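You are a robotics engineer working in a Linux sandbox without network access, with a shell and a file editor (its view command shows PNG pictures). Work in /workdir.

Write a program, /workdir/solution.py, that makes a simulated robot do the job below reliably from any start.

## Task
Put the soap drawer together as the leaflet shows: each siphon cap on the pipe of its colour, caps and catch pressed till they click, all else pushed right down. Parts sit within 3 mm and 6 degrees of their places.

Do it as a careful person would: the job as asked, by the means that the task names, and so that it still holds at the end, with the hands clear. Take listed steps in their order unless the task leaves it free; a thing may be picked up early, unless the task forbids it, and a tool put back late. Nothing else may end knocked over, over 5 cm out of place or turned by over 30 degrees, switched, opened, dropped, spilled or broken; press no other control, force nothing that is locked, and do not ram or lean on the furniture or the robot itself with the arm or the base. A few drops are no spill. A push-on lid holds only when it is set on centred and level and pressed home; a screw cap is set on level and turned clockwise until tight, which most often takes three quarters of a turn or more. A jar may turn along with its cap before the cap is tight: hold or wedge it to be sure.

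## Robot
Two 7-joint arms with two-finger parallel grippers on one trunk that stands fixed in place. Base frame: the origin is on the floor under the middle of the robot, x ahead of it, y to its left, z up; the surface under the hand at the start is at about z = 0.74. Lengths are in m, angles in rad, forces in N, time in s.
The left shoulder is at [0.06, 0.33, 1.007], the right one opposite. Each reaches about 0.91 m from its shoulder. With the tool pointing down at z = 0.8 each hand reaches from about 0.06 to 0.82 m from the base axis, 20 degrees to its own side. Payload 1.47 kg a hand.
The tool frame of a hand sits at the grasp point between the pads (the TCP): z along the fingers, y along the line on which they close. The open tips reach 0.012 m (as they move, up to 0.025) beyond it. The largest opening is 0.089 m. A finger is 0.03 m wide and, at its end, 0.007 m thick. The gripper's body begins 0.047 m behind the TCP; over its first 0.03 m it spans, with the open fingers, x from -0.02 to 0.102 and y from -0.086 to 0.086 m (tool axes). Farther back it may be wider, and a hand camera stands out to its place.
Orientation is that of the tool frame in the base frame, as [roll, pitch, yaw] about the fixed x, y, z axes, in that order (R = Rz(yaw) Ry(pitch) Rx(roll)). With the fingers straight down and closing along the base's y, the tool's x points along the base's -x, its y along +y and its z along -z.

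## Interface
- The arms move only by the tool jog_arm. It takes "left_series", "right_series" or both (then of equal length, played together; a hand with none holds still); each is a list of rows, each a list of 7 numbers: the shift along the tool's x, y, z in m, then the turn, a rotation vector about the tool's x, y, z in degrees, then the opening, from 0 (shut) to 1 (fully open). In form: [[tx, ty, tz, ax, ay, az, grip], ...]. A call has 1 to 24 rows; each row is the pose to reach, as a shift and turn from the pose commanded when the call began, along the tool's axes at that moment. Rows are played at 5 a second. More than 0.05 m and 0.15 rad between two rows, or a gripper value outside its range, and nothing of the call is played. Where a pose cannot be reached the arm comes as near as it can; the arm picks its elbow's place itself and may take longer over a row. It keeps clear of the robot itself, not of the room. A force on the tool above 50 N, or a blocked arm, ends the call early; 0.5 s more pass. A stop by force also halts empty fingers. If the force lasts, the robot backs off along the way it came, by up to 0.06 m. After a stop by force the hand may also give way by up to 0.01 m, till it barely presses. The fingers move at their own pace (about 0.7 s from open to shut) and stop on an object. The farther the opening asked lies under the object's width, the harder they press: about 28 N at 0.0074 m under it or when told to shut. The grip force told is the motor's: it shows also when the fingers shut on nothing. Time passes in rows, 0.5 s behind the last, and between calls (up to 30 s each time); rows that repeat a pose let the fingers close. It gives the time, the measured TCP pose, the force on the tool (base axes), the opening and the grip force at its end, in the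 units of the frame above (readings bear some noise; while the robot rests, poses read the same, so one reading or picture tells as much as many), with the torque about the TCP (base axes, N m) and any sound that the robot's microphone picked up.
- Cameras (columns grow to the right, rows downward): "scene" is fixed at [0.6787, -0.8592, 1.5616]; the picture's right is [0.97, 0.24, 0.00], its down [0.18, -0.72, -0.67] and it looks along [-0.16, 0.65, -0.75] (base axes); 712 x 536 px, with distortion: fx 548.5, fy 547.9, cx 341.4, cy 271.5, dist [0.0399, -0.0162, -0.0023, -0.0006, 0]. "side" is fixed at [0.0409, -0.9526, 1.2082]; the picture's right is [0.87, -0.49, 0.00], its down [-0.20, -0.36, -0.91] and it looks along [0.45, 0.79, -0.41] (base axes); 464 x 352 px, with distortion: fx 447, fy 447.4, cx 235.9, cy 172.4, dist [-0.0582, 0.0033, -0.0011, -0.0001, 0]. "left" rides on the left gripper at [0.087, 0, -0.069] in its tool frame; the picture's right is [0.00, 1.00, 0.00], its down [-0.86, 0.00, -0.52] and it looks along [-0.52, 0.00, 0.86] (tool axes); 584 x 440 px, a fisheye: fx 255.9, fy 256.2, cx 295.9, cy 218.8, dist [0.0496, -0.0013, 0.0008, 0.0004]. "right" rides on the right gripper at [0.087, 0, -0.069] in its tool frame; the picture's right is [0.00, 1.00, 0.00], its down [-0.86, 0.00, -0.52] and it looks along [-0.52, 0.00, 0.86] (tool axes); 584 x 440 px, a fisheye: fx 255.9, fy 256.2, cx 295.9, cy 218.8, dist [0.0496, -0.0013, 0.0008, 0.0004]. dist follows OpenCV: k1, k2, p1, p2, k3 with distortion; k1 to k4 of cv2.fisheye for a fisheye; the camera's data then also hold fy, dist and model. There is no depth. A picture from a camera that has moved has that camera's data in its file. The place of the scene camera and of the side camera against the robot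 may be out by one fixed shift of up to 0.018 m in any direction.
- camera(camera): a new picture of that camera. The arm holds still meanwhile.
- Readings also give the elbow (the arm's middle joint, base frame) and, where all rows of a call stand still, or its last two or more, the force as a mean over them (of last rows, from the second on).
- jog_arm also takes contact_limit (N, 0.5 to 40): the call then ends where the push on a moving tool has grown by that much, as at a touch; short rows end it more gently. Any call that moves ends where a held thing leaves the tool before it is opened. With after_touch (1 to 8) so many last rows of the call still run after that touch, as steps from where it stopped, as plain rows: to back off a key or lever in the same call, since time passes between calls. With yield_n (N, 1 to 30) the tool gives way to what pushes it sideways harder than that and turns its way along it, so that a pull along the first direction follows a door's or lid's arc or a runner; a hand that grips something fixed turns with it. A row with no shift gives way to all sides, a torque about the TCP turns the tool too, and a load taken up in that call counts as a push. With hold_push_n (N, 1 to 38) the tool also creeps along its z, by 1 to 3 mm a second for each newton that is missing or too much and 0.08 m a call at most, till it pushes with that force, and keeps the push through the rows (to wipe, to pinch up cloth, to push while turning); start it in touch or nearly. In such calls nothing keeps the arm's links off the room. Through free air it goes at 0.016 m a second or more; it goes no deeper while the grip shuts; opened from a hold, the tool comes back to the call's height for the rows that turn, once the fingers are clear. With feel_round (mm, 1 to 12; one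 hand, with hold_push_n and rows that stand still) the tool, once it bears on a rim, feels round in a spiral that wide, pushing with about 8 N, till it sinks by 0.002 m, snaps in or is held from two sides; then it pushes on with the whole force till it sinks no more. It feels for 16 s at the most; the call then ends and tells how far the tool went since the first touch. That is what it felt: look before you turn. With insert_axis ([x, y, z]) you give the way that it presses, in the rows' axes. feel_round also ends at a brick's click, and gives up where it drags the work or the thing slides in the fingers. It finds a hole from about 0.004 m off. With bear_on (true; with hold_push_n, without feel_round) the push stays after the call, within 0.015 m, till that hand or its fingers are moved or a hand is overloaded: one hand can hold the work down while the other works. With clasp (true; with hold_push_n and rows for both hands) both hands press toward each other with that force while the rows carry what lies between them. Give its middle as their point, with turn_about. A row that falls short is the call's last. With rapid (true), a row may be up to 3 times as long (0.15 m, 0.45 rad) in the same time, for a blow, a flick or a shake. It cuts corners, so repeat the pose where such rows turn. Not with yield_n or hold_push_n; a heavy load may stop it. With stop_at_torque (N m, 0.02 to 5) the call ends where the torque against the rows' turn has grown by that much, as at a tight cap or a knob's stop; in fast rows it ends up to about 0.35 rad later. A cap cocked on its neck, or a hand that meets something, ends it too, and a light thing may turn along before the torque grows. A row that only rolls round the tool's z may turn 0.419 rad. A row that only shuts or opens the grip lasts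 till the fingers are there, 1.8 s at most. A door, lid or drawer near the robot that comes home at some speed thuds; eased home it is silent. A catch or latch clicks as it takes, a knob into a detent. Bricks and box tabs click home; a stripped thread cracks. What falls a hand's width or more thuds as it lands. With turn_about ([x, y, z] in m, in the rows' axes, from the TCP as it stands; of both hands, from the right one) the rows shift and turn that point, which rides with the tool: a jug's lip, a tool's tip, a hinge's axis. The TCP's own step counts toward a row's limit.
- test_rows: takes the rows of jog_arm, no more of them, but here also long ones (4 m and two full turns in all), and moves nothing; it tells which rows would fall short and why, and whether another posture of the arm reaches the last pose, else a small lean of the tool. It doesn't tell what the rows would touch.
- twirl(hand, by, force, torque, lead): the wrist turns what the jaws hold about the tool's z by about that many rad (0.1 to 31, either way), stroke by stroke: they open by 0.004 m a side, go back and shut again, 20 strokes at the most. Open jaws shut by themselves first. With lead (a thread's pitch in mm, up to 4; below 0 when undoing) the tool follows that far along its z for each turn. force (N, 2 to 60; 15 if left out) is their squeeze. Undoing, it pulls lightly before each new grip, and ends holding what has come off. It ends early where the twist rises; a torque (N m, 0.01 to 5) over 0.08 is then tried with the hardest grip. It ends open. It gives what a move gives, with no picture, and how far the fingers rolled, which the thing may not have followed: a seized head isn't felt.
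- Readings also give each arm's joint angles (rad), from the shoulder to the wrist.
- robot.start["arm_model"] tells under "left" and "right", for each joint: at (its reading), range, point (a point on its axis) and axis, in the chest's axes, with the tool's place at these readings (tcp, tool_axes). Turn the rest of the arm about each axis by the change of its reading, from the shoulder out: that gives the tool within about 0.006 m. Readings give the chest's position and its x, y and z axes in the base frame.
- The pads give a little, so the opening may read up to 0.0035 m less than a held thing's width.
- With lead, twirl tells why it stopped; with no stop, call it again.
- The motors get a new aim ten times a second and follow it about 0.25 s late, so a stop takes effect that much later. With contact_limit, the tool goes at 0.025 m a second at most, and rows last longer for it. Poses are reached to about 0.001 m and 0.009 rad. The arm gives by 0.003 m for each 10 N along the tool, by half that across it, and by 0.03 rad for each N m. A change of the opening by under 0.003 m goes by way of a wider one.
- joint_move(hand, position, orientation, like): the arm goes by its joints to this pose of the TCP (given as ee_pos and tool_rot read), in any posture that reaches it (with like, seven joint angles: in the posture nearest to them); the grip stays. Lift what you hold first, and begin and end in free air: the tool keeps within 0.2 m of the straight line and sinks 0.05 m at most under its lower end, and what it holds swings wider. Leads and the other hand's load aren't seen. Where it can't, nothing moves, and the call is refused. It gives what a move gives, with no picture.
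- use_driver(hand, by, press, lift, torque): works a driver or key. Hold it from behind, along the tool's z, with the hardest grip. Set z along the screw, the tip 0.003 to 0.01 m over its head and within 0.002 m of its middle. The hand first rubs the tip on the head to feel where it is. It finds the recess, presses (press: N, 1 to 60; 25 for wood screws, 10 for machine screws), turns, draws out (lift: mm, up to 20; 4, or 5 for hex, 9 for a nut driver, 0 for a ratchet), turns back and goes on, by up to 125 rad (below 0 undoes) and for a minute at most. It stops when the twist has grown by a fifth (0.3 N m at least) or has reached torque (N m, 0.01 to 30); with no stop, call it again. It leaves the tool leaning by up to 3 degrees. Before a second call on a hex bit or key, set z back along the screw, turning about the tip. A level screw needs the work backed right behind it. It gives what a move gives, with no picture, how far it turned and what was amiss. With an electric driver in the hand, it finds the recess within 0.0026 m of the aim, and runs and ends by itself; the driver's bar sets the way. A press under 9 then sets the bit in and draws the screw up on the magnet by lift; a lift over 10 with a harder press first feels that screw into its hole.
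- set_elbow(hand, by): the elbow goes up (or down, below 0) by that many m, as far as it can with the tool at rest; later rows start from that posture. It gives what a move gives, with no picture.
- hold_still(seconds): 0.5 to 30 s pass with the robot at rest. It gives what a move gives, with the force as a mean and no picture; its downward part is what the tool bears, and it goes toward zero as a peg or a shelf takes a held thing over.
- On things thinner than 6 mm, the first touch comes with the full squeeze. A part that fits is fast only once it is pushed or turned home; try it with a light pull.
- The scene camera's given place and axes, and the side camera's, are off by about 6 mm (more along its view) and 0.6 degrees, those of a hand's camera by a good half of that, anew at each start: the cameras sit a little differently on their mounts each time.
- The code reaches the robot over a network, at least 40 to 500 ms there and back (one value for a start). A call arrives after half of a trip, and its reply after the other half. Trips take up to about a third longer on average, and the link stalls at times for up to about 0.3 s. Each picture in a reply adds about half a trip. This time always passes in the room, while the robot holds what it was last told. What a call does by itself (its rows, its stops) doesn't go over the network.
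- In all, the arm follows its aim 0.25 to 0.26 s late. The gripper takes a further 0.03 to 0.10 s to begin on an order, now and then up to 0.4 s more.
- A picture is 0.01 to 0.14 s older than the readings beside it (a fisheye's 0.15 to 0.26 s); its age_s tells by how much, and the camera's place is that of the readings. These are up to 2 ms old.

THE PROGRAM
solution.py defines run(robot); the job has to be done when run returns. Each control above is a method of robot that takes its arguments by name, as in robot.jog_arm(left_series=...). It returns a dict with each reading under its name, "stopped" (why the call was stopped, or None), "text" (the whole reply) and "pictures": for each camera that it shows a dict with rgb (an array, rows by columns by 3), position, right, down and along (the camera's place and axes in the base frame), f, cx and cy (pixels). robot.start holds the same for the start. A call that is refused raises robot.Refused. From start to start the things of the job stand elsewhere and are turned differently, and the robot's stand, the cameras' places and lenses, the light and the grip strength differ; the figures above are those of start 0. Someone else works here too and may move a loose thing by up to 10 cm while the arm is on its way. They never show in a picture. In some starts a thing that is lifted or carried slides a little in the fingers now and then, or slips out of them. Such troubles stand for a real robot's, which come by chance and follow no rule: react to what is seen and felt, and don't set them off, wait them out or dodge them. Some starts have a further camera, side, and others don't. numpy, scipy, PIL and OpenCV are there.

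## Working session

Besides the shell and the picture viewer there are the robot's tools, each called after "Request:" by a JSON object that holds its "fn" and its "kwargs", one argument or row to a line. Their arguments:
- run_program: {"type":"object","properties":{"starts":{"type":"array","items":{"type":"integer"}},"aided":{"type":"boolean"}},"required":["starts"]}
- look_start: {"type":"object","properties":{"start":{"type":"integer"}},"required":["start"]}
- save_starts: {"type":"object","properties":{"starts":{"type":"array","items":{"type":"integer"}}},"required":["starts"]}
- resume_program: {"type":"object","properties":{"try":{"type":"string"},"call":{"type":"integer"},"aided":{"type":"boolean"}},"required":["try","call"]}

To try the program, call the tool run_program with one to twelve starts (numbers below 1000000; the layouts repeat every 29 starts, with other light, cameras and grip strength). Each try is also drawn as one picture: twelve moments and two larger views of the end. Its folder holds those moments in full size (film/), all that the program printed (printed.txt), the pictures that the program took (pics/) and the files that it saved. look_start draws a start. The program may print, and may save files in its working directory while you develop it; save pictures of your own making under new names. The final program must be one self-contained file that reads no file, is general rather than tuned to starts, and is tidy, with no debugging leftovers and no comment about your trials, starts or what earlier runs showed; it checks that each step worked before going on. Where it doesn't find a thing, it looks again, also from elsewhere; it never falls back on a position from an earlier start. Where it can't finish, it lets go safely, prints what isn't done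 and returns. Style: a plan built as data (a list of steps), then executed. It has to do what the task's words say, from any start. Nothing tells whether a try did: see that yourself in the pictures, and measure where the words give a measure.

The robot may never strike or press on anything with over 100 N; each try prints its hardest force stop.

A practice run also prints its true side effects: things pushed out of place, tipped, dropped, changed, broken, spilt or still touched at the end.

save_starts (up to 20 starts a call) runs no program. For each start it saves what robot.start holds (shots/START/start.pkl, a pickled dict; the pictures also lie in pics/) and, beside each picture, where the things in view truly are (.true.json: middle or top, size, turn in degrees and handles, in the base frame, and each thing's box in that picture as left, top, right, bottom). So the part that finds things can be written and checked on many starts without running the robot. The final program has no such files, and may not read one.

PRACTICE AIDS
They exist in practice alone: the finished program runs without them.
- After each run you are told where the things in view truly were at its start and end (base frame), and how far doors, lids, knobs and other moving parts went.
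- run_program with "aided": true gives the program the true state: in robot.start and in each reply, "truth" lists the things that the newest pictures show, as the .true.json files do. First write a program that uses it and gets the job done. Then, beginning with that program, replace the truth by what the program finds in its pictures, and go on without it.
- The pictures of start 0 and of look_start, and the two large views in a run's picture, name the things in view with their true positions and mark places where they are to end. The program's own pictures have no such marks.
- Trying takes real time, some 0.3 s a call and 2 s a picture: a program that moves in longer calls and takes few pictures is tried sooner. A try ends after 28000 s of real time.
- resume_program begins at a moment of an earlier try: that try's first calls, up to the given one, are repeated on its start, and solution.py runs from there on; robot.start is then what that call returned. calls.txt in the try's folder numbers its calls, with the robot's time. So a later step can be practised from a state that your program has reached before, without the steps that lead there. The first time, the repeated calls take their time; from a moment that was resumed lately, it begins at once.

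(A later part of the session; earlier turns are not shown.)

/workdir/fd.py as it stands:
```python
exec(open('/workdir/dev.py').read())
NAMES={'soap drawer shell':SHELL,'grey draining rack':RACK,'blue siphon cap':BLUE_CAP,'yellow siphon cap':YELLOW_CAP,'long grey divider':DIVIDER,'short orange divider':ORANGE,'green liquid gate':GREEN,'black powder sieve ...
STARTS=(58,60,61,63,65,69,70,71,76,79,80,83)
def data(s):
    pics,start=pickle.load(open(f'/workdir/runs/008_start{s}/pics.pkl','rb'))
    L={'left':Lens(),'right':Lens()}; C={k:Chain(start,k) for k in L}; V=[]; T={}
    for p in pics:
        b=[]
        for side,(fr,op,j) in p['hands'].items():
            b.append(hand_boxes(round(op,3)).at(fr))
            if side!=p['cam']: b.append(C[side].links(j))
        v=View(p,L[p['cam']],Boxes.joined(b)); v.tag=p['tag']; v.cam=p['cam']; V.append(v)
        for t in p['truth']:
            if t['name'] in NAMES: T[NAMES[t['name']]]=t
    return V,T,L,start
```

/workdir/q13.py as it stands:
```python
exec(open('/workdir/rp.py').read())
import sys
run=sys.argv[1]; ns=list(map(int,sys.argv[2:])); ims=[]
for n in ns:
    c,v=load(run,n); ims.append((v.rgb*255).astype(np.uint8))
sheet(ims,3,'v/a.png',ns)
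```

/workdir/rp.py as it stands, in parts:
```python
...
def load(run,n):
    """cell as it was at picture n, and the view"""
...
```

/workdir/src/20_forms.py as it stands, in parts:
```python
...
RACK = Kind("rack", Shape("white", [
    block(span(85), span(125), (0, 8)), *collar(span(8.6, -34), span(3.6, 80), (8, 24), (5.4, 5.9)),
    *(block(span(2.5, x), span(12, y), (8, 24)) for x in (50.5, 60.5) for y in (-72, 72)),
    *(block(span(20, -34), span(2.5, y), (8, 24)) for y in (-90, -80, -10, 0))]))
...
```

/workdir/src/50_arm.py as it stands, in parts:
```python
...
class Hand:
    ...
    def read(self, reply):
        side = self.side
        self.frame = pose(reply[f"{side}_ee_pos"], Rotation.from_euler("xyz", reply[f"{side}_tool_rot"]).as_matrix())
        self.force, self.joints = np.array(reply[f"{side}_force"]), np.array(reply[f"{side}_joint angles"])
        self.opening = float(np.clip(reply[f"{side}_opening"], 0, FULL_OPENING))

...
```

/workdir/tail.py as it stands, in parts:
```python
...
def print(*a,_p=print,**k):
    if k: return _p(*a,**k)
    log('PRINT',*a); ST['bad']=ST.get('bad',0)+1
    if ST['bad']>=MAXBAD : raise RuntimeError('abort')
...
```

```bash
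cd /workdir; python - <<'E'
exec(open('/workdir/rp.py').read())
for n in range(64,79):
    c,v=load('023_start222',n); st=pickle.load(open('runs/023_start222/p%03d.pkl'%n,'rb'))[2]
    print(n,st['n'],c.truth.get(RACK) and (c.truth[RACK]['centre'],c.truth[RACK].get('turn')))
E
awk '$1>=325 && $1<=420' runs/023_start222/log.txt | cut -c1-170 | head -70; tail -12 runs/023_start222/printed.txt
```

```text
64 341 ([0.544, 0.246, 0.752], None)
65 344 ([0.544, 0.246, 0.752], None)
66 347 ([0.544, 0.246, 0.752], None)
67 357 ([0.552, 0.225, 0.752], None)
68 360 ([0.552, 0.225, 0.752], None)
69 363 ([0.552, 0.225, 0.752], None)
70 366 ([0.552, 0.225, 0.752], None)
71 373 ([0.552, 0.225, 0.752], None)
72 376 ([0.552, 0.225, 0.752], None)
73 377 ([0.552, 0.225, 0.752], None)
74 380 ([0.552, 0.225, 0.752], None)
75 383 ([0.552, 0.225, 0.752], None)
76 395 ([0.552, 0.225, 0.752], None)
77 398 ([0.552, 0.225, 0.752], None)
78 414 ([0.552, 0.225, 0.752], None)
 327   564    opening 0.0 -> 2.8 F [ 0.5  0.  -0.7]
 328   565   insert green gate [l w3 o17 t0 c0.00]
 331   565    INJECTED DROP green gate tool [536. 256. 869.]
 332   569    TROUBLE the green gate slipped out of the fingers
 332   569   PRINT green gate: the green gate slipped out of the fingers
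 332   569   regroup
 332   569    locate shell
 335   574     refit shell l62 0.69  d [-1.5 -1.1  0. ] 0.2deg err [-1. -2.  0.]
 335   574   locate green gate
 338   577    refit green gate l63 0.00  d [0. 0. 0.] 0.0deg err [22. 23. 17.]
 341   582    refit green gate l63,l64 0.13  d [10.7  3.3 -0.4] 5.0deg err [33. 26. 17.]
 341   582    search green gate ('0.69', '[535.6 239.  749. ] r[ 11.9 -89.8  12.1]') [0.514, 0.233, 0.749]
 341   582    refit green gate l63,l64 0.86  d [ 0.6 -0.3  0.2] 0.4deg err [1. 0. 0.]
 344   587    refit green gate l64,l65 0.86  d [ 0.2 -1.1  0.6] 0.3deg err [ 1. -1.  1.]
 344   587    search green gate ('0.67', '[535.3 238.9 749.2] r[ 11.9 -90.3  12.2]') [0.514, 0.233, 0.749]
 344   587    refit green gate l64,l65 0.86  d [ 1.  -1.3  0.5] 0.7deg err [ 1. -1.  1.]
 344   587   seize green gate [l w78 o89 t12 c1.20] True
 347   595    refit green gate l66 0.83  d [-0.4  0.4  0.1] 0.1deg err [ 1. -1.  1.]
 347   595    refit green gate l66,l64,l65 0.87  d [0.  0.2 0.3] 0.1deg err [ 1. -1.  1.]
 349   599    feel 5.0 True left [ 0.1 -0.5  0.1] F [-1.1 -0.1  0. ]
 350   601    opening 0.0 -> 0.0 F [-0.5  0.5 10.8]
 351   603    opening 89.0 -> 88.8 F [-0.3  0.6  0.3]
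 353   606    TROUBLE the fingers did not get hold of the green gate
 353   606   PRINT green gate: the fingers did not get hold of the green gate
 353   606   regroup
 354   607    locate shell
 357   611     refit shell l67 0.59  d [ 2.4  1.7 -0. ] 0.0deg err [ 2. -0.  0.]
 357   611   locate green gate
 360   615    refit green gate l68 0.79  d [  1.6 -10.7   1.1] 4.4deg err [1. 1. 2.]
 363   620    refit green gate l68,l69 0.80  d [-0.1 -1.  -0.9] 0.8deg err [ 0. -0.  2.]
 363   620    search green gate ('0.67', '[537.7 226.1 749. ] r[  8.8 -88.8   9.1]') [0.516, 0.222, 0.749]
 363   620    refit green gate l68,l69 0.81  d [ 0.2 -0.1  1. ] 0.4deg err [ 0. -0.  1.]
 363   620   seize green gate [l w78 o89 t25 c1.70] True
 366   628    refit green gate l70 0.77  d [-0.8 -0.4 -1. ] 1.2deg err [-0. -0.  0.]
 366   628    refit green gate l70,l68,l69 0.80  d [-0.3 -0.1 -0.3] 1.2deg err [ 0. -0.  1.]
 368   632    feel 5.0 True left [-0.  -0.2 -0.1] F [-0.2  0.7 -0.1]
 369   633    opening 0.0 -> 76.4 F [-0.2  0.2  2.5]
 370   635   hand_over left [r w3 o19 t57 c0.00]
 380   647    gauge l71,r72,r74 0.66 [0.66, 0.67, 0.66, 0.68] 0.68 [-0.4 -0.3  0.5] r[ 0.1 -0.1 -0. ] err [-0. -0.  0.]
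 380   647    seize green gate [r w3 o19 t57 c0.00]
 383   650     gauge r75 0.75 [0.75, 0.75, 0.75, 0.75] 0.75 [0.2 0.1 0.2] r[ 0.1  0.  -0. ] err [-0. -0.  0.]
 383   650     gauge r75,r72,r74 0.69 [0.69, 0.68, 0.69, 0.69] 0.69 [0.4 0.  0.1] r[ 0.  -0.1 -0.1] err [-0. -0.  0.]
 386   654     feel 5.0 True left [0.6 0.4 0.1] F [ 0.1  0.  -0.7]
 388   656     opening 0.0 -> 3.2 F [-0.6  0.9  0.8]
 389   657    opening 89.7 -> 88.9 F [-0.1 -0.2  0.2]
 392   663   insert green gate [r w3 o17 t0 c0.00]
 398   669    refit shell r76,l77 0.56  d [-2.1 -0.5 -0. ] 0.1deg err [-1. -1. -0.]
 398   669    gauge r76,l77 0.67 [0.67, 0.67, 0.67, 0.68] 0.68 [-0.6 -0.4 -0.3] r[-0.2  0.  -0.3] err [-1.  0.  1.]
 399   671    feel 5.0 True left [ 1.   0.4 -0.1] F [ 0.8 -0.3 -0.5] z54.9
 407   683    feel 5.0 True left [1.1 0.3 1.9] F [-0.3 -0.6  4. ] z3.9
 408   684    push 10.0  F [-1.9 -1.  10. ] tool [524.3 -24.8 795.4] z3.9
 409   686    push 1.0  F [ 0.1 -0.2  0.3] tool [523.  -25.6 795.6] z4.1
 410   687    opening 17.0 -> 17.0 F [-0.3  0.5 -0.3]
 411   690   clicked False
 411   690   inspect green gate
 419   703    refit shell r78,r79 0.59  d [ 1.9  1.3 -0. ] 0.2deg err [0. 1. 0.]
 419   703    refit green gate r78,r79 0.59  d [ 0.1 -0.8 -0.1] 1.9deg err [ 0.  1. -0.]
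 419   703   => seen True off [ 0.8 -0.   0.1] r[-0.9  0.4 -1.6] [0.97 0.11 1.84]
 419   703  ==== DONE green gate
 419   703  carry_out
 419   703   locate black sieve
```

```bash
cd /workdir; awk '$1>=630 && $1<=860' runs/023_start203/log.txt | grep -v "refit shell\|locate shell\|regroup" | cut -c1-170 | head -110
```

```text
 632  1059    refit white front panel r118 0.45  d [-3.9  0.3 -0. ] 0.8deg err [-2. -0. -0.]
 635  1065    refit white front panel r118,r119 0.55  d [ 1.2 -0.2 -0. ] 0.2deg err [-1. -1. -0.]
 635  1065    search white front panel ('0.46', '[ 457.8 -552.9  739.9] r[-0.   0.  73.4]') [0.456, -0.552, 0.774]
 635  1065    refit white front panel r118,r119 0.55  d [-0.9 -0.   0.1] 0.3deg err [-1. -1. -0.]
 635  1065   seize white front panel [r w12 o28 t0 c0.02] True
 639  1076    refit white front panel r120 0.66  d [1.4 0.7 0. ] 0.4deg err [ 1.  0. -0.]
 639  1076    refit white front panel r120,r118,r119 0.61  d [ 0.9  0.2 -0. ] 0.4deg err [ 0. -0. -0.]
 641  1079    feel 5.0 True left [-0.2  0.6 -0.4] F [0.3 0.4 0.2]
 643  1081    opening 0.0 -> 11.9 F [0.1 0.3 0.1]
 644  1083   insert white front panel [r w12 o26 t0 c0.00]
 647  1083    INJECTED DROP white front panel tool [ 433. -381.  930.]
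 648  1088    TROUBLE the white front panel slipped out of the fingers
 648  1088   PRINT white front panel: the white front panel slipped out of the fingers
 651  1094   locate white front panel
 654  1098    refit white front panel r122 0.03  d [ 1.1  0.6 -4.7] 0.9deg err [ -8. -28.  22.]
 658  1104    refit white front panel r122,r123 0.01  d [ 1.2  0.6 -4.7] 1.1deg err [ -8. -28.  22.]
 658  1104    search white front panel ('0.41', '[ 427.6 -306.9  744.2] r[72.7 -7.2 -9.8]') [0.421, -0.339, 0.752]
 658  1104    refit white front panel r122,r123 0.66  d [ 0.1 -0.8 -0.9] 7.4deg err [ 0. -1. -2.]
 661  1116    refit white front panel r123,r124 0.46  d [0.3 2.2 7.3] 9.6deg err [0. 0. 0.]
 661  1116    search white front panel ('0.36', '[567.9 -70.7 802. ] r[  -2.1 -127.4  126.3]') [0.421, -0.339, 0.752]
 661  1116    refit white front panel r123,r124 0.30  d [-0. -0.  0.] 0.2deg err [146. 234.  48.]
 661  1116   seize white front panel [r w68 o84 t0 c0.33] True
 664  1143    refit white front panel r125 0.50  d [-1.9 -1.1 -0.1] 0.1deg err [-2. -1. -0.]
 664  1143    refit white front panel r125,r123,r124 0.40  d [-0.6 -0.2 -0.2] 0.0deg err [-0. -0. -0.]
 666  1146    feel 5.0 True left [ 0.4 -0.   0.1] F [1.  0.7 0.5]
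 667  1147    opening 0.0 -> 68.8 F [ 0.1  0.3 -0.3]
 668  1149   hand_over right [l w12 o28 t45 c0.00]
 679  1162    gauge r126,l127,l129 0.28 [0.12, 0.19, 0.18, 0.2, 0.04, 0.12] 0.28 [ 6.5 -2.6  0.5] r[-7.   0.2 -0.8] err [-7.  0. -1.]
 679  1162    seize white front panel [l w12 o28 t38 c0.00]
 682  1170     gauge l130 0.50 [0.15, 0.45, 0.46, 0.5, 0.02, 0.1] 0.5 [-3.3 -0.2 -1.9] r[-0.5 -0.1 -0. ] err [-3. -1.  1.]
 682  1170     gauge l130,l127,l129 0.42 [0.37, 0.31, 0.36, 0.37, 0.01, 0.14] 0.42 [-1.1 -0.8 -0.8] r[-1.4 -0.1 -0. ] err [-5. -1. -1.]
 684  1176     feel 5.0 True left [-0.4  0.1 -0.6] F [-0.3  0.1 -0.1]
 686  1178     opening 0.0 -> 12.2 F [-0.2 -0.4  0.2]
 687  1179    opening 80.0 -> 80.1 F [-0.7  0.4 -1.1]
 690  1184   insert white front panel [l w12 o26 t0 c0.00]
 697  1198    gauge l131,r132 0.70 [0.49, 0.7, 0.7, 0.69] 0.7 [-2.3  0.2  0.4] r[0.1 0.6 0.1] err [-0. -4. -0.]
 699  1201    feel 5.0 True left [-0.4 -0.8 -0.3] F [-0.2  0.1 -1.1] z54.7
 703  1204    feel 5.0 False left [ 0.2 -0.3 52.9] F [-0.6  1.4  1. ] z51.3
 704  1210    ~ jog_arm stopped in row 2 (left hand): it sank and bears again, or is held from two sides; the commanded pose is now the measured {'the left tool went sinc
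 704  1210    push 10.0 {'feel_round': 3} F [-0.2  0.6  0.2] tool [397.8 -38.4 858.8] z39.5
 705  1212    push 10.0  F [-1.4  2.5 10.8] tool [398.6 -40.3 858.3] z39.0
 706  1213    push 15.0  F [-3.4  3.2 15.2] tool [398.9 -40.7 858.3] z39.0
 707  1215    push 1.0  F [-0.7  0.4  0.7] tool [398.1 -38.  858.6] z39.3
 708  1216    opening 26.0 -> 26.3 F [-0.7  0.6 -0.6]
 709  1218    ~ jog_arm None {'heard': 'thud, thud, thud'}
 709  1218   clicked False
 709  1218   inspect white front panel
 721  1238    refit white front panel r133,r134,r135 0.03  d [ 0.1 -0.8 -0. ] 1.0deg err [-17. 216. 801.]
 721  1238   => seen False off [-0.   0.  38.8] r[-0.  0. -0.] [ 0.01 38.8   0.  ]
 721  1238   locate white front panel
 724  1244    refit white front panel r136 0.06  d [12.8 -6.  -2. ] 14.0deg err [ -3. 210. 799.]
 727  1248    refit white front panel r136,r137 0.09  d [-0.5  0.9  0.1] 0.4deg err [-17. 218. 801.]
 727  1248    search white front panel ('0.33', '[481.7 -44.5 804.8] r[-88.1   0.7  -2. ]') [0.418, -0.273, 0.012]
 727  1248    refit white front panel r136,r137 0.36  d [-0.   0.  -0.1] 0.0deg err [ 65. 263. 792.]
 730  1279    refit white front panel r137,r138 0.46  d [-0.3  0.5  0.3] 0.4deg err [ 65. 263. 793.]
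 730  1279    search white front panel ('0.32', '[507.   23.9 805.4] r[  -2.7 -125.4  127. ]') [0.418, -0.273, 0.012]
 730  1279    refit white front panel r137,r138 0.49  d [-2.1 -1.1 -0.4] 1.3deg err [ 86. 262. 791.]
 730  1279   seize white front panel [l w68 o84 t2 c0.29] True
 735  1316    refit white front panel l139 0.23  d [-4.4 -7.1 -1.9] 3.4deg err [ 60. 256. 790.]
 735  1316    TROUBLE the white front panel has moved
 735  1316   PRINT white front panel: the white front panel has moved
 740  1326   locate white front panel
 743  1328    refit white front panel r141 0.35  d [1.3 1.5 4.5] 1.3deg err [ 61. 257. 794.]
 746  1331    refit white front panel r141,r142 0.49  d [-2.4 -3.2 -0.4] 2.0deg err [ 59. 254. 794.]
 746  1331    search white front panel ('0.35', '[506.9  13.  801.4] r[89.9 -1.8 -2. ]') [0.418, -0.273, 0.012]
 746  1331    refit white front panel r141,r142 0.38  d [ 0.5 -0.5  2.4] 1.0deg err [ 88. 252. 793.]
 746  1331   seize white front panel [l w68 o84 t0 c0.33] True
 751  1367    refit white front panel l143 0.34  d [ 0.2 -1.4  4.3] 3.2deg err [ 59. 253. 799.]
 751  1367    refit white front panel l143,r141,r142 0.51  d [-0.5 -1.   1.4] 0.4deg err [ 58. 253. 795.]
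 754  1373    feel 5.0 True left [ 0.1 -0.8 -0.3] F [ 0.7 -0.8 -0.4]
 757  1376    opening 0.0 -> 0.0 F [0.  0.1 0.3]
 758  1377    opening 84.0 -> 83.5 F [0.  0.7 0. ]
 759  1380    TROUBLE the fingers did not get hold of the white front panel
 759  1380   PRINT white front panel: the fingers did not get hold of the white front panel
 764  1390   locate white front panel
 767  1393    refit white front panel r145 0.34  d [-5.5  7.1 13.1] 2.2deg err [ 53. 260. 809.]
 770  1397    refit white front panel r145,r146 0.29  d [-2.6 -0.6  4. ] 2.4deg err [ 50. 259. 812.]
 770  1397    search white front panel ('0.42', '[473.8 -54.1 809.7] r[-90.    1.7  -1.7]') [0.418, -0.273, 0.012]
 770  1397    refit white front panel r145,r146 0.53  d [0.2 1.  1.7] 0.5deg err [ 57. 254. 798.]
 773  1403    refit white front panel r146,r147 0.39  d [ 1.1  2.9 -4. ] 0.7deg err [ 58. 256. 792.]
 773  1403    search white front panel ('0.28', '[508.2  13.2 800.9] r[   0.4 -101.2  146. ]') [0.418, -0.273, 0.012]
 773  1403    refit white front panel r146,r147 0.26  d [-8.8  1.  -0.7] 0.7deg err [ 81. 255. 798.]
 773  1403   seize white front panel [l w68 o84 t11 c0.37] True
 778  1441    refit white front panel l148 0.27  d [-1.3 -4.1  3.1] 2.8deg err [ 57. 252. 796.]
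 778  1441    refit white front panel l148,r146,r147 0.25  d [-1.4 -2.2  2.3] 0.8deg err [ 57. 254. 795.]
 782  1446    feel 5.0 True left [ 1.   0.5 -0.2] F [-1.1  0.1  0.1]
 785  1449    opening 0.0 -> 0.0 F [ 0.4 -0.3  0.3]
 786  1451    opening 84.0 -> 83.9 F [-0.6  1.1  0.8]
 787  1453    TROUBLE the fingers did not get hold of the white front panel
 787  1453   PRINT white front panel: the fingers did not get hold of the white front panel
 792  1462   locate white front panel
 795  1465    refit white front panel r150 0.27  d [-5.   5.2 13. ] 4.2deg err [ 51. 259. 810.]
 798  1469    refit white front panel r150,r151 0.50  d [ 6.2 -3.6 -8.3] 4.7deg err [ 58. 256. 799.]
 798  1469    search white front panel ('0.37', '[510.8   9.9 804.8] r[89.9 -0.  -3.7]') [0.418, -0.273, 0.012]
 798  1469    refit white front panel r150,r151 0.42  d [ 0.1 -0.1  0. ] 0.2deg err [ 92. 249. 794.]
 798  1469   seize white front panel [l w68 o84 t0 c0.41] True
 803  1504    refit white front panel l152 0.35  d [-1.7 -3.2  2.5] 1.6deg err [ 56. 253. 802.]
 803  1504    refit white front panel l152,r150,r151 0.52  d [-0.8 -1.1  0.8] 0.1deg err [ 57. 255. 800.]
 806  1508    feel 5.0 True left [-0.4  0.5 -0.2] F [-0.3 -0.1  0. ]
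 807  1510    opening 0.0 -> 0.1 F [ 0.1 -0.4 -0.2]
 808  1511    opening 84.0 -> 83.9 F [0.4 0.1 0.7]
 809  1513    TROUBLE the fingers did not get hold of the white front panel
 809  1513   PRINT white front panel: the fingers did not get hold of the white front panel
 814  1523   locate white front panel
 817  1527    refit white front panel r154 0.31  d [-5.2  5.4 12.1] 1.7deg err [ 52. 260. 813.]
 820  1531    refit white front panel r154,r155 0.28  d [-2.6 -0.4  3.1] 1.4deg err [ 49. 259. 816.]
 820  1531    search white front panel ('0.36', '[510.9   9.9 806. ] r[90.2 -0.3 -3.4]') [0.418, -0.273, 0.012]
 820  1531    refit white front panel r154,r155 0.40  d [-0.1  0.   0.1] 0.1deg err [ 91. 249. 795.]
 823  1564    refit white front panel r155,l156 0.20  d [-12.4   3.7   4. ] 3.3deg err [ 79. 253. 797.]
 823  1564    search white front panel ('0.35', '[479.  -52.3 799.9] r[-90.7   2.   -1.7]') [0.418, -0.273, 0.012]
```

```bash
cd /workdir; python q13.py 023_start203 123 124 125 126 127 129 130 131 132; sed -n 1,400p src/30_fit.py | grep -n "mark\|Mark" ; grep -n "class Mark" -A14 src/*.py
```

```text
213:    """How much it counts against a fit that the pictures do not show the form's mark on its side."""
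214:    mark, middle, votes = fit.shape.mark, fit.shape.middle, 0.0
215:    if mark is None:
217:    marked, dark = np.array(mark.dark + mark.plain) / 1000, np.arange(len(mark.dark + mark.plain)) < len(mark.dark)
218:    opposite = marked - 2 * np.outer((marked - middle) @ mark.facing, mark.facing)
221:        front = unit(carry(inverse(fit.frame), eye) - middle) @ mark.facing
222:        points = carry(fit.frame, marked if front > 0 else opposite)
229:    return mark.weight * np.clip(votes, 0, 1)
src/10_geom.py:197:class Mark:
src/10_geom.py-198-    """Tells the face that looks one way from its opposite: some points of it (mm) are darker than some plain ones."""
src/10_geom.py-199-    facing: np.ndarray
src/10_geom.py-200-    dark: list
src/10_geom.py-201-    plain: list
src/10_geom.py-202-    weight: float
src/10_geom.py-203-
src/10_geom.py-204-
src/10_geom.py-205-class Shape:
src/10_geom.py-206-    """A thing's form: its prisms, points along its outer edges, and boxes round the prisms."""
src/10_geom.py-207-
src/10_geom.py-208-    def __init__(self, colour, prisms, spacing=3.0, mark=None):
src/10_geom.py-209-        self.colour, self.prisms, self.mark = colour, prisms, mark
src/10_geom.py-210-        self.corners = np.concatenate([p.corners for p in prisms])
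src/10_geom.py-211-        self.boxes = Boxes.spanning([np.c_[p.corners.min(0), p.corners.max(0)] for p in prisms])
```

View /workdir/v/a.png

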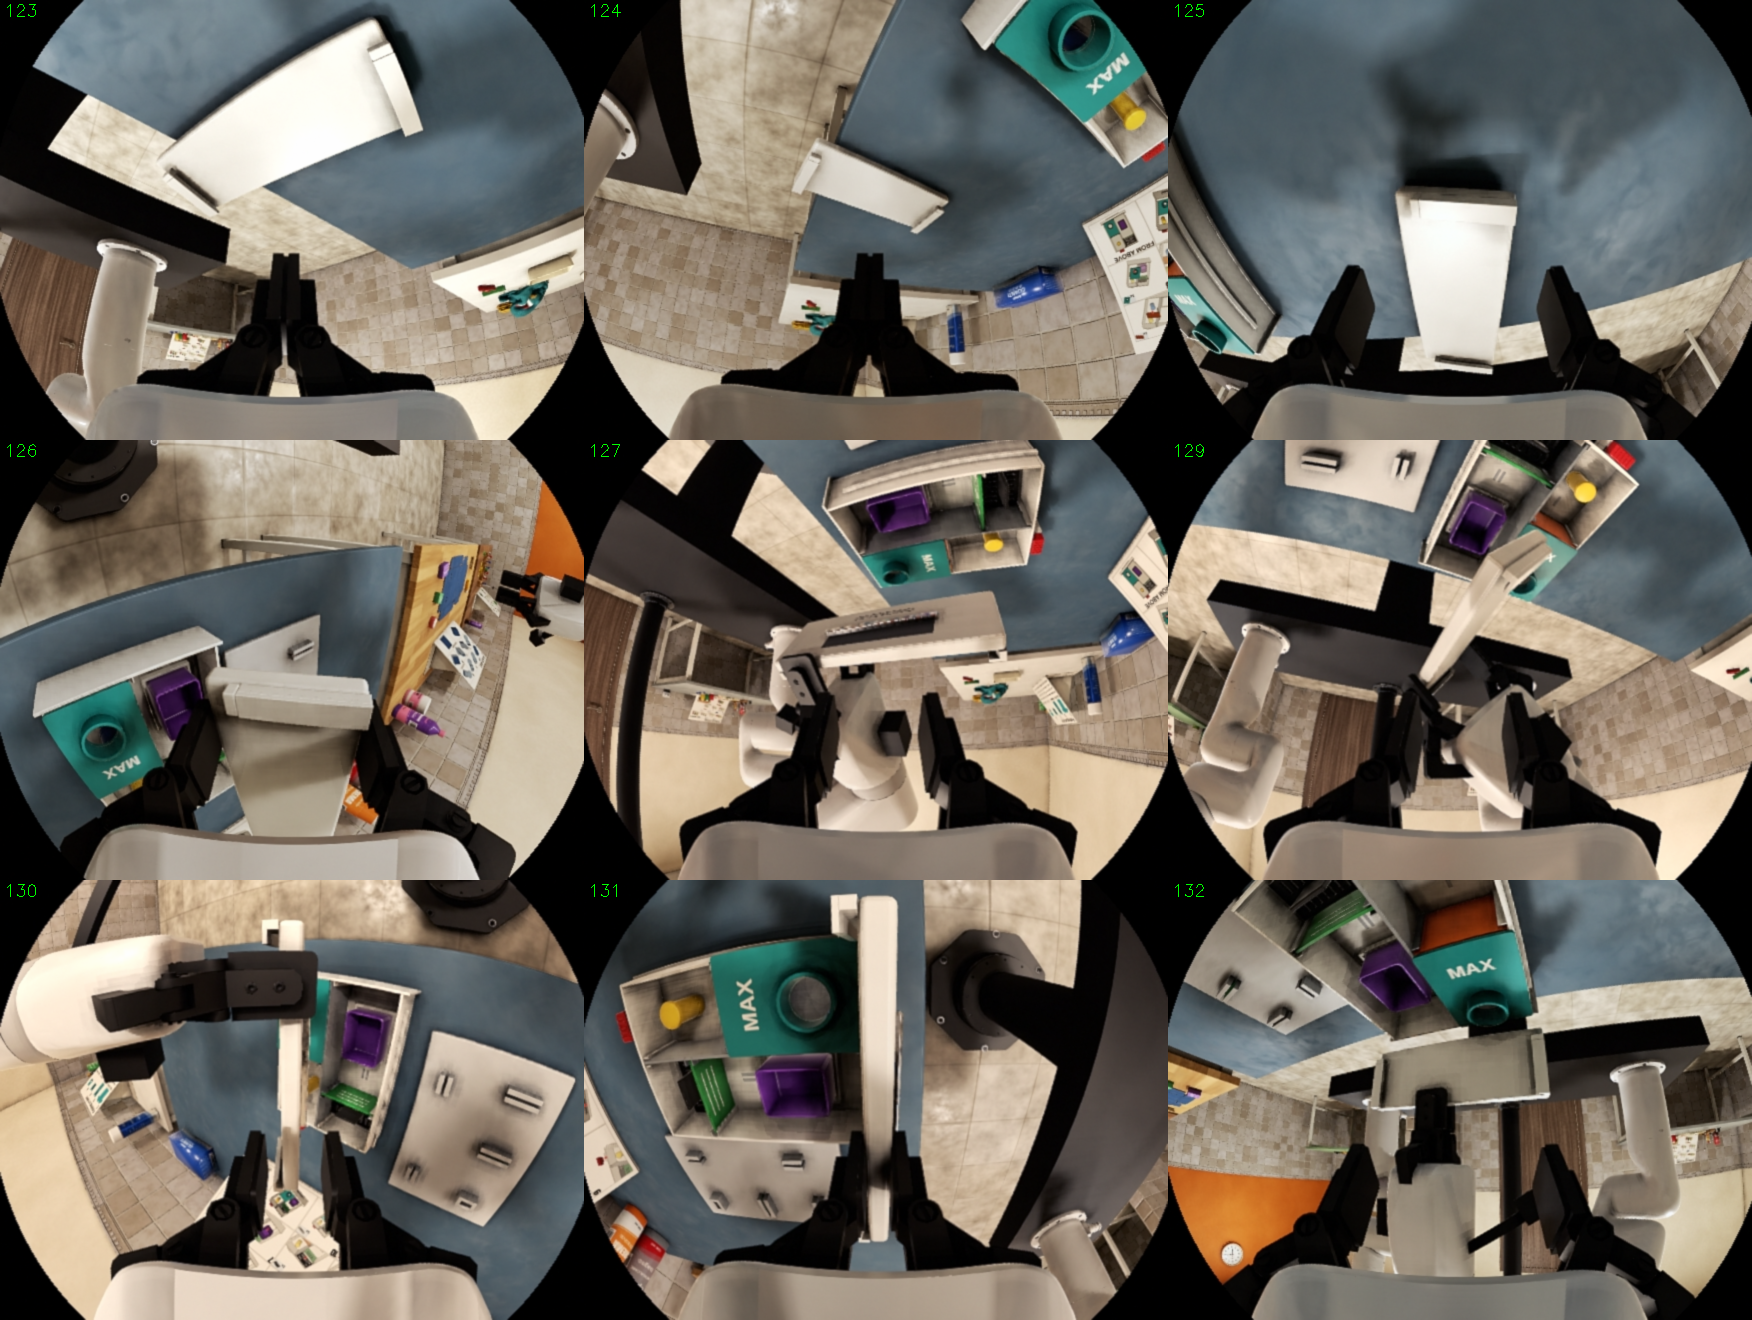

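```bash
cd /workdir; cat src/30_fit.py; sed -n 190,251p src/10_geom.py
```

```text
# ---------------------------------------------------------------- fitting forms to pictures

def ramp(value, low, high):
    return np.clip((value - low) / (high - low), 0, 1)


def likeness(colour, rgb):
    """How much each pixel (float, 0 to 1) looks like the named colour, from 0 to 1."""
    hsv = cv2.cvtColor(rgb.reshape(-1, 1, 3), cv2.COLOR_RGB2HSV).reshape(rgb.shape)
    hue, saturation, value = hsv[..., 0], hsv[..., 1], hsv[..., 2]

    def near(middle, width):
        return ramp(width - np.abs((hue - middle + 180) % 360 - 180), -4, 4)

    if colour in HUES:
        middle, width, least = HUES[colour]
        return near(middle, width) * ramp(saturation, least - 0.08, least + 0.08) * ramp(value, 0.03, 0.07)
    bluish = ramp((rgb[..., 2] - rgb[..., 0]) / (value + 0.03), -0.02, 0.08)
    if colour == "table":
        return bluish * near(200, 35) * (1 - ramp(saturation, 0.5, 0.62))
    if colour == "black":
        return (1 - bluish) * (1 - ramp(value, 0.25, 0.75)) * (1 - ramp(saturation * value, 0.1, 0.16))
    return (1 - bluish) * ramp(value, 0.16, 0.3) * (1 - ramp(saturation, 0.42, 0.56))


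def plane_grid(area, height, pitch):
    """Points a pitch apart on a level plane, x by y."""
    x, y = np.meshgrid(*(np.arange(low, high, pitch) for low, high in area), indexing="ij")
    return np.dstack([x, y, np.full_like(x, height)]).astype(np.float32)


def camera_frame(picture):
    axes = np.c_[picture["right"], picture["down"], picture["along"]]
    return pose(picture["position"], Rotation.from_matrix(axes).as_matrix())


class Lens:
    """How a hand camera really sits, as a twist from its given place, how well that is known, and its cast."""

    def __init__(self):
        self.twist, self.cast = np.zeros(6), np.ones(3)
        self.weight = np.diag(1 / np.array([0.0025, 0.0025, 0.005, 0.005, 0.005, 0.005]) ** 2)


class View:
    """One fisheye picture with the place of its camera and whatever of the robot blocks it."""

    def __init__(self, picture, lens, blockers):
        self.rgb = cv2.GaussianBlur(picture["rgb"].astype(np.float32) / 255, (0, 0), 0.6)
        self.given = camera_frame(picture)
        self.focal = float(picture["f"]), float(picture["fy"])
        self.centre = float(picture["cx"]), float(picture["cy"])
        self.bend = [float(k) for k in picture["dist"][3::-1]] + [1.0]
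        self.lens, self.blockers = lens, blockers
        self.balance()
        self.tint = functools.lru_cache(None)(lambda colour: likeness(colour, self.rgb).astype(np.float32))

    def balance(self):
        """Takes out the picture's colour cast, going by the table top."""
        pixels, shown = self.cover(plane_grid(WORK_AREA, TABLE, 0.008))
        colours = self.sample(pixels)[shown]
        blueness = (colours[:, 2] - colours[:, 0]) / (colours.max(1) + 0.05)
        table = (blueness > 0.03) & (blueness < 0.5) & (colours[:, 1] > 0.15) & (colours[:, 1] < 0.7)
        if table.sum() > 300:
            colour = np.median(colours[table], 0)
            self.lens.cast = np.clip(np.log(colour[1] * TABLE_TINT) / np.log(colour), 0.88, 1.12)
        self.rgb = self.rgb ** self.lens.cast.astype(np.float32)

    @property
    def frame(self):
        return self.given @ twist(self.lens.twist)

    def loosened(self, steady):
        """The same view with a lens of its own, which may shift by the arm's play; the steady lens hardly may."""
        view, play = copy.copy(self), 0.0003 if self.lens is steady else 0.001
        view.lens = copy.copy(self.lens)
        view.lens.weight = np.diag(1 / np.repeat([play, 3 * play], 3) ** 2)
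        return view

    def bent(self, angle):
        return functools.reduce(lambda total, k: total * angle * angle + k, self.bend) * angle

    def image_of(self, local):
        x, y, z = np.moveaxis(local, -1, 0)
        side = np.sqrt(x * x + y * y) + 1e-12
        scale = self.bent(np.arctan2(side, z)) / side
        return np.stack([x * scale * self.focal[0] + self.centre[0], y * scale * self.focal[1] + self.centre[1]], -1)

    def rays(self, pixels):
        flat, angles = (pixels - self.centre) / self.focal, np.linspace(0, 1.5, 150)
        angle = np.interp(np.linalg.norm(flat, axis=1), self.bent(angles), angles)
        return np.c_[unit(flat) * np.sin(angle)[:, None], np.cos(angle)] @ self.frame[:3, :3].T

    def pixels(self, points):
        return self.image_of(carry(inverse(self.frame), points))

    def shows(self, pixels):
        """Which pixels lie in the picture and in the lens's circle."""
        rows, columns = self.rgb.shape[:2]
        right, down = pixels[..., 0] - columns / 2, pixels[..., 1] - rows / 2
        return (np.abs(down) < rows / 2 - 5) & (right * right + down * down < (columns / 2) ** 2)

    def cover(self, grid, *blockers):
        """The pixels that show a fine grid, and which of its points are in the picture and not hidden."""
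        coarse = grid[2::4, 2::4]
        hidden = Boxes.joined([self.blockers, *blockers]).hide(self.frame[:3, 3], coarse.reshape(-1, 3))
        hidden = cv2.resize(hidden.reshape(coarse.shape[:2]).astype(np.float32), grid.shape[1::-1])
        pixels = self.image_of(cv2.transform(grid, inverse(self.frame)[:3]))
        return pixels, self.shows(pixels) & (hidden < 0.4)

    def sample(self, pixels, image=None):
        pixels = pixels.astype(np.float32)
        return cv2.remap(self.rgb if image is None else image, pixels[..., 0], pixels[..., 1],
                         cv2.INTER_LINEAR, borderMode=cv2.BORDER_REPLICATE)


@dataclass
class Edges:
    """Edge points of a form and where a picture shows them."""
    view: View
    points: np.ndarray
    normals: np.ndarray
    found: np.ndarray
    trust: np.ndarray
    length: np.ndarray
    outline: np.ndarray
    index: np.ndarray


def find_edges(view, shape, frame, blockers, reach):
    """Looks up to `reach` pixels across each edge in sight for the step in colour that belongs to it."""
    eye = view.frame[:3, 3]
    index, outline = shape.edges_from(carry(inverse(frame), eye))
    points = carry(frame, shape.points[index])
    here = view.pixels(points)
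    keep = view.shows(here) & ~Boxes.joined([view.blockers, blockers]).hide(eye, points)
    index, outline, points, here = index[keep], outline[keep], points[keep], here[keep]
    if len(index) < 3:
        return None
    along = view.pixels(points + 1e-4 * shape.tangents[index] @ frame[:3, :3].T) - here
    length = np.linalg.norm(along, axis=1) * 1e4 * np.linalg.norm(points - eye, axis=1) / view.focal[0]
    along = unit(along)
    normals = along[:, ::-1] * [1, -1]
    outward = view.pixels(points + 1e-4 * shape.outward[index] @ frame[:3, :3].T) - here
    normals *= np.where((normals * outward).sum(1) < 0, -1, 1)[:, None]
    steps = np.arange(-np.ceil(2 * reach) - 5, np.ceil(2 * reach) + 6) / 2
    line = here[:, None] + steps[:, None] * normals[:, None]
    strips = [view.sample(line + side * along[:, None]) for side in (-1.0, 0.0, 1.0)]
    profile = sum(strips) / 3
    change = np.linalg.norm(profile[:, 2:] - profile[:, :-2], axis=2)[:, 2:-2]
    own = np.zeros(profile.shape[:2])
    for colour in set(shape.colours[index]):
        rows = shape.colours[index] == colour
        own[rows] = likeness(colour, profile[rows])
    inner = maximum_filter1d(own, 4, origin=1)[:, :-6]
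    outer = minimum_filter1d(own, 4, origin=-2)[:, 6:]
    level = profile.max(2)
    strength = np.minimum(change / (0.25 + (level[:, :-6] + level[:, 6:]) / 2), 0.5)
    crosswise = np.linalg.norm(strips[0] - strips[2], axis=2)[:, 3:-3] / 2
    fitting = np.where(outline[:, None], inner * (1 - 0.75 * outer), 0.25 * inner * outer)
    merit = np.sqrt(strength) * fitting * ramp(change - crosswise, 0, 0.02) * ramp(strength, 0.012, 0.04)
    peak = (change[:, 1:-1] >= change[:, :-2]) & (change[:, 1:-1] > change[:, 2:])
    offsets = steps[4:-4]
    best = (merit[:, 1:-1] * peak * np.exp(-(offsets / reach) ** 2)).argmax(1)
    rows = np.arange(len(best))
    light = profile[rows[:, None], best[:, None] + np.arange(9)] ** 2.2
    rise = light[:, -1] - light[:, 0]
    passed = ((light - light[:, :1]) * rise[:, None]).sum(2) / ((rise * rise).sum(1)[:, None] + 1e-9)
    offset = offsets[best] + np.clip(2.25 - passed.clip(0, 1).sum(1) / 2, -1, 1)
    trust = np.minimum(merit[rows, best + 1] * peak[rows, best] / 0.4, 1)
    return Edges(view, shape.points[index], normals, here + offset[:, None] * normals, trust,
                 ramp(length, 0.15, 0.5), outline, index)


def misfit(edges, frame):
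    """The edges' errors in pixels, and their slopes by a twist of the thing and of the camera."""
    view = edges.view
    to_camera = inverse(view.frame) @ frame
    local = carry(to_camera, edges.points)
    here = view.image_of(local)
    slope = np.stack([((view.image_of(local + 1e-5 * axis) - here) * edges.normals).sum(1)
                      for axis in np.eye(3)], 1) / 1e-5
    own = slope @ to_camera[:3, :3]
    return (((here - edges.found) * edges.normals).sum(1),
            np.c_[own, np.cross(edges.points, own)], -np.c_[slope, np.cross(local, slope)])


@dataclass
class Fit:
    """A form being fitted. `weight` ties its frame to `prior`, as a twist in its own axes."""
    shape: Shape
    frame: np.ndarray
    weight: np.ndarray
    blockers: Boxes
    prior: np.ndarray = None
    score: float = 0.0


NEAR, FAR, WIDE = (3, 2, 1.5), (8, 5, 3, 2, 1.5), (14, 10, 7, 5, 3, 2, 1.5)


def leeway(frame, axes, shift, swing):
    """The weight for a frame that may shift along and swing about the given axes by so much."""
    own = frame[:3, :3].T @ axes
    weight = np.zeros((6, 6))
    weight[:3, :3] = own @ np.diag(1 / np.square(shift)) @ own.T
    weight[3:, 3:] = own @ np.diag(1 / np.square(swing)) @ own.T
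    return weight


def doubt_of_side(fit, views):
    """How much it counts against a fit that the pictures do not show the form's mark on its side."""
    mark, middle, votes = fit.shape.mark, fit.shape.middle, 0.0
    if mark is None:
        return 0.0
    marked, dark = np.array(mark.dark + mark.plain) / 1000, np.arange(len(mark.dark + mark.plain)) < len(mark.dark)
    opposite = marked - 2 * np.outer((marked - middle) @ mark.facing, mark.facing)
    for view in views:
        eye = view.frame[:3, 3]
        front = unit(carry(inverse(fit.frame), eye) - middle) @ mark.facing
        points = carry(fit.frame, marked if front > 0 else opposite)
        pixels = view.pixels(points)
        shown = view.shows(pixels) & ~Boxes.joined([view.blockers, fit.blockers]).hide(eye, points)
        if abs(front) > 0.3 and shown[dark].any() and shown[~dark].any():
            light = view.sample(pixels[None])[0].mean(1)
            plain = ramp(np.median(light[shown & dark]) / (light[shown & ~dark].mean() + 0.01), 0.7, 0.9)
            votes += np.sign(front) * (2 * plain - 1)
    return mark.weight * np.clip(votes, 0, 1)


def doubt_of_cover(fit, views):
    """How much it counts against a fit that the pictures show bare table where it has a white thing."""
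    filling, bare = fit.shape.filling, [np.zeros(1)]
    points = carry(fit.frame, filling[np.random.default_rng(0).integers(len(filling), size=120)])
    for view in views if fit.shape.colour == "white" else ():
        pixels = view.pixels(points)
        shown = view.shows(pixels) & ~Boxes.joined([view.blockers, fit.blockers]).hide(view.frame[:3, 3], points)
        bare.append(view.sample(pixels[None], view.tint("table"))[0][shown])
    return 0.5 * ramp(np.concatenate(bare).mean(), 0.06, 0.25)


def adjust(fits, views, reaches, calibrate=False):
    """Moves the forms, and if asked the cameras, till the forms' edges lie on those in the pictures."""
    lenses = list(dict.fromkeys(view.lens for view in views)) if calibrate else []
    former = [lens.twist.copy() for lens in lenses]
    spans = [np.arange(6 * k, 6 * k + 6) for k in range(len(fits) + len(lenses))]
    for fit in fits:
        fit.prior = fit.frame.copy() if fit.prior is None else fit.prior
    for reach in reaches:
        sets = [(k, edges) for k, fit in enumerate(fits) for view in views
                if (edges := find_edges(view, fit.shape, fit.frame, fit.blockers, reach))]
        for width in (reach / 2, reach / 3, reach / 4):
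            weight, pull = np.zeros((6 * len(spans),) * 2), np.zeros(6 * len(spans))
            priors = [(fit.weight, twist_of(inverse(fit.prior) @ fit.frame)) for fit in fits]
            priors += [(lens.weight, lens.twist - old) for lens, old in zip(lenses, former)]
            for span, (tie, off) in zip(spans, priors):
                weight[np.ix_(span, span)] += tie
                pull[span] += tie @ off
            for k, edges in sets:
                error, slopes, camera = misfit(edges, fits[k].frame)
                span = spans[k]
                if calibrate:
                    slopes = np.c_[slopes, camera]
                    span = np.r_[span, spans[len(fits) + lenses.index(edges.view.lens)]]
                share = edges.trust * edges.length / (1 + (error / width) ** 2) ** 2
                weight[np.ix_(span, span)] += slopes.T @ (slopes * share[:, None])
                pull[span] += slopes.T @ (error * share)
            step = -np.linalg.solve(weight, pull)
            for fit, span in zip(fits, spans):
                fit.frame = fit.frame @ twist(step[span])
            for lens, span in zip(lenses, spans[len(fits):]):
                lens.twist = lens.twist + step[span]
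    spread = np.linalg.inv(weight)
    for lens, span in zip(lenses, spans[len(fits):]):
        lens.weight = np.linalg.inv(spread[np.ix_(span, span)])
    for k, fit in enumerate(fits):
        hits, count = 0.0, 8.0
        for edges in (edges for j, edges in sets if j == k):
            worth = np.where(edges.outline, 1.0, 0.3) * edges.length
            hits += worth @ (ramp(edges.trust, 0.07, 0.3) * np.exp(-(misfit(edges, fit.frame)[0] / 0.9) ** 2))
            count += worth.sum()
        fit.score = hits / count * (1 - doubt_of_side(fit, views)) * (1 - doubt_of_cover(fit, views))
    return sets


def best_fit(start, frames, views, reaches=(NEAR, FAR, WIDE), steady=None):
    """The best fit from any of the frames; the first frame and the nearest reach are given the benefit."""
    def worth(k, rank):
        fit = start(frames[k])
        adjust([fit], [view.loosened(steady) for view in views], reaches[rank], calibrate=True)
        return fit.score - 0.03 * bool(k) - 0.01 * rank, fit

    return max(itertools.starmap(worth, np.ndindex(len(frames), len(reaches))), key=lambda pair: pair[0])[1]
def plate(length, height, chamfer):
    """The outline of an upright plate whose lower corners are cut off."""
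    return [(-length / 2, height), (-length / 2, chamfer), (chamfer - length / 2, 0),
            (length / 2 - chamfer, 0), (length / 2, chamfer), (length / 2, height)]


@dataclass
class Mark:
    """Tells the face that looks one way from its opposite: some points of it (mm) are darker than some plain ones."""
    facing: np.ndarray
    dark: list
    plain: list
    weight: float


class Shape:
    """A thing's form: its prisms, points along its outer edges, and boxes round the prisms."""

    def __init__(self, colour, prisms, spacing=3.0, mark=None):
        self.colour, self.prisms, self.mark = colour, prisms, mark
        self.corners = np.concatenate([p.corners for p in prisms])
        self.boxes = Boxes.spanning([np.c_[p.corners.min(0), p.corners.max(0)] for p in prisms])
        self.middle = (self.corners.min(0) + self.corners.max(0)) / 2
        size = np.ptp(self.corners, axis=0)
        self.lengthwise = np.eye(3)[size.argmax()] * (size.max() > 2.5 * np.median(size))
        rows, colours = [], []
        for prism in (p for p in prisms if p.drawn):
            for start, end, one, other in prism.edges:
                count = max(1, round(np.linalg.norm(end - start) * 1000 / spacing))
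                for share in (np.arange(count) + 0.5) / count:
                    rows.append((start + share * (end - start), unit(end - start), one, other))
                    colours.append(prism.colour or colour)
        points, tangents, ones, others = np.array(rows).transpose(1, 0, 2)
        free = np.ones(len(points), bool)
        outward, sideways = unit(ones + others), unit(ones - others)
        for step in (outward, sideways, -sideways):
            for prism in prisms:
                free &= ~prism.holds(points + 2e-4 * step + 2e-5 * outward)
        self.points, self.tangents = points[free], tangents[free]
        self.ones, self.others, self.outward = ones[free], others[free], outward[free]
        self.colours = np.array(colours)[free]
        self.sharp = (self.ones * self.others).sum(1) < 0.5
        self.filling = np.concatenate([prism.filling() for prism in prisms])

    def footings(self):
        """The planes (outward normal, offset) on which it can rest without help."""
        planes, centre = np.unique(ConvexHull(self.corners).equations.round(6), axis=0), self.filling.mean(0)
        feet = centre - (planes[:, :3] @ centre + planes[:, 3])[:, None] * planes[:, :3]
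        return planes[(feet @ planes[:, :3].T + planes[:, 3]).max(1) < 1e-5] * [1, 1, 1, -1]

    def edges_from(self, eye):
        """The edge points in sight from the eye, and which of them lie on an outline."""
        sight = eye - self.points
        one, other = (self.ones * sight).sum(1) > 0, (self.others * sight).sum(1) > 0
        outline = one != other
        seen = np.nonzero(outline | (one & other & self.sharp))[0]
        probes = self.points[seen] + 4e-4 * self.outward[seen]
        hidden = np.zeros(len(seen), bool)
        for prism in self.prisms:
            hidden |= prism.hides(eye, probes)
        return seen[~hidden], outline[seen[~hidden]]
```

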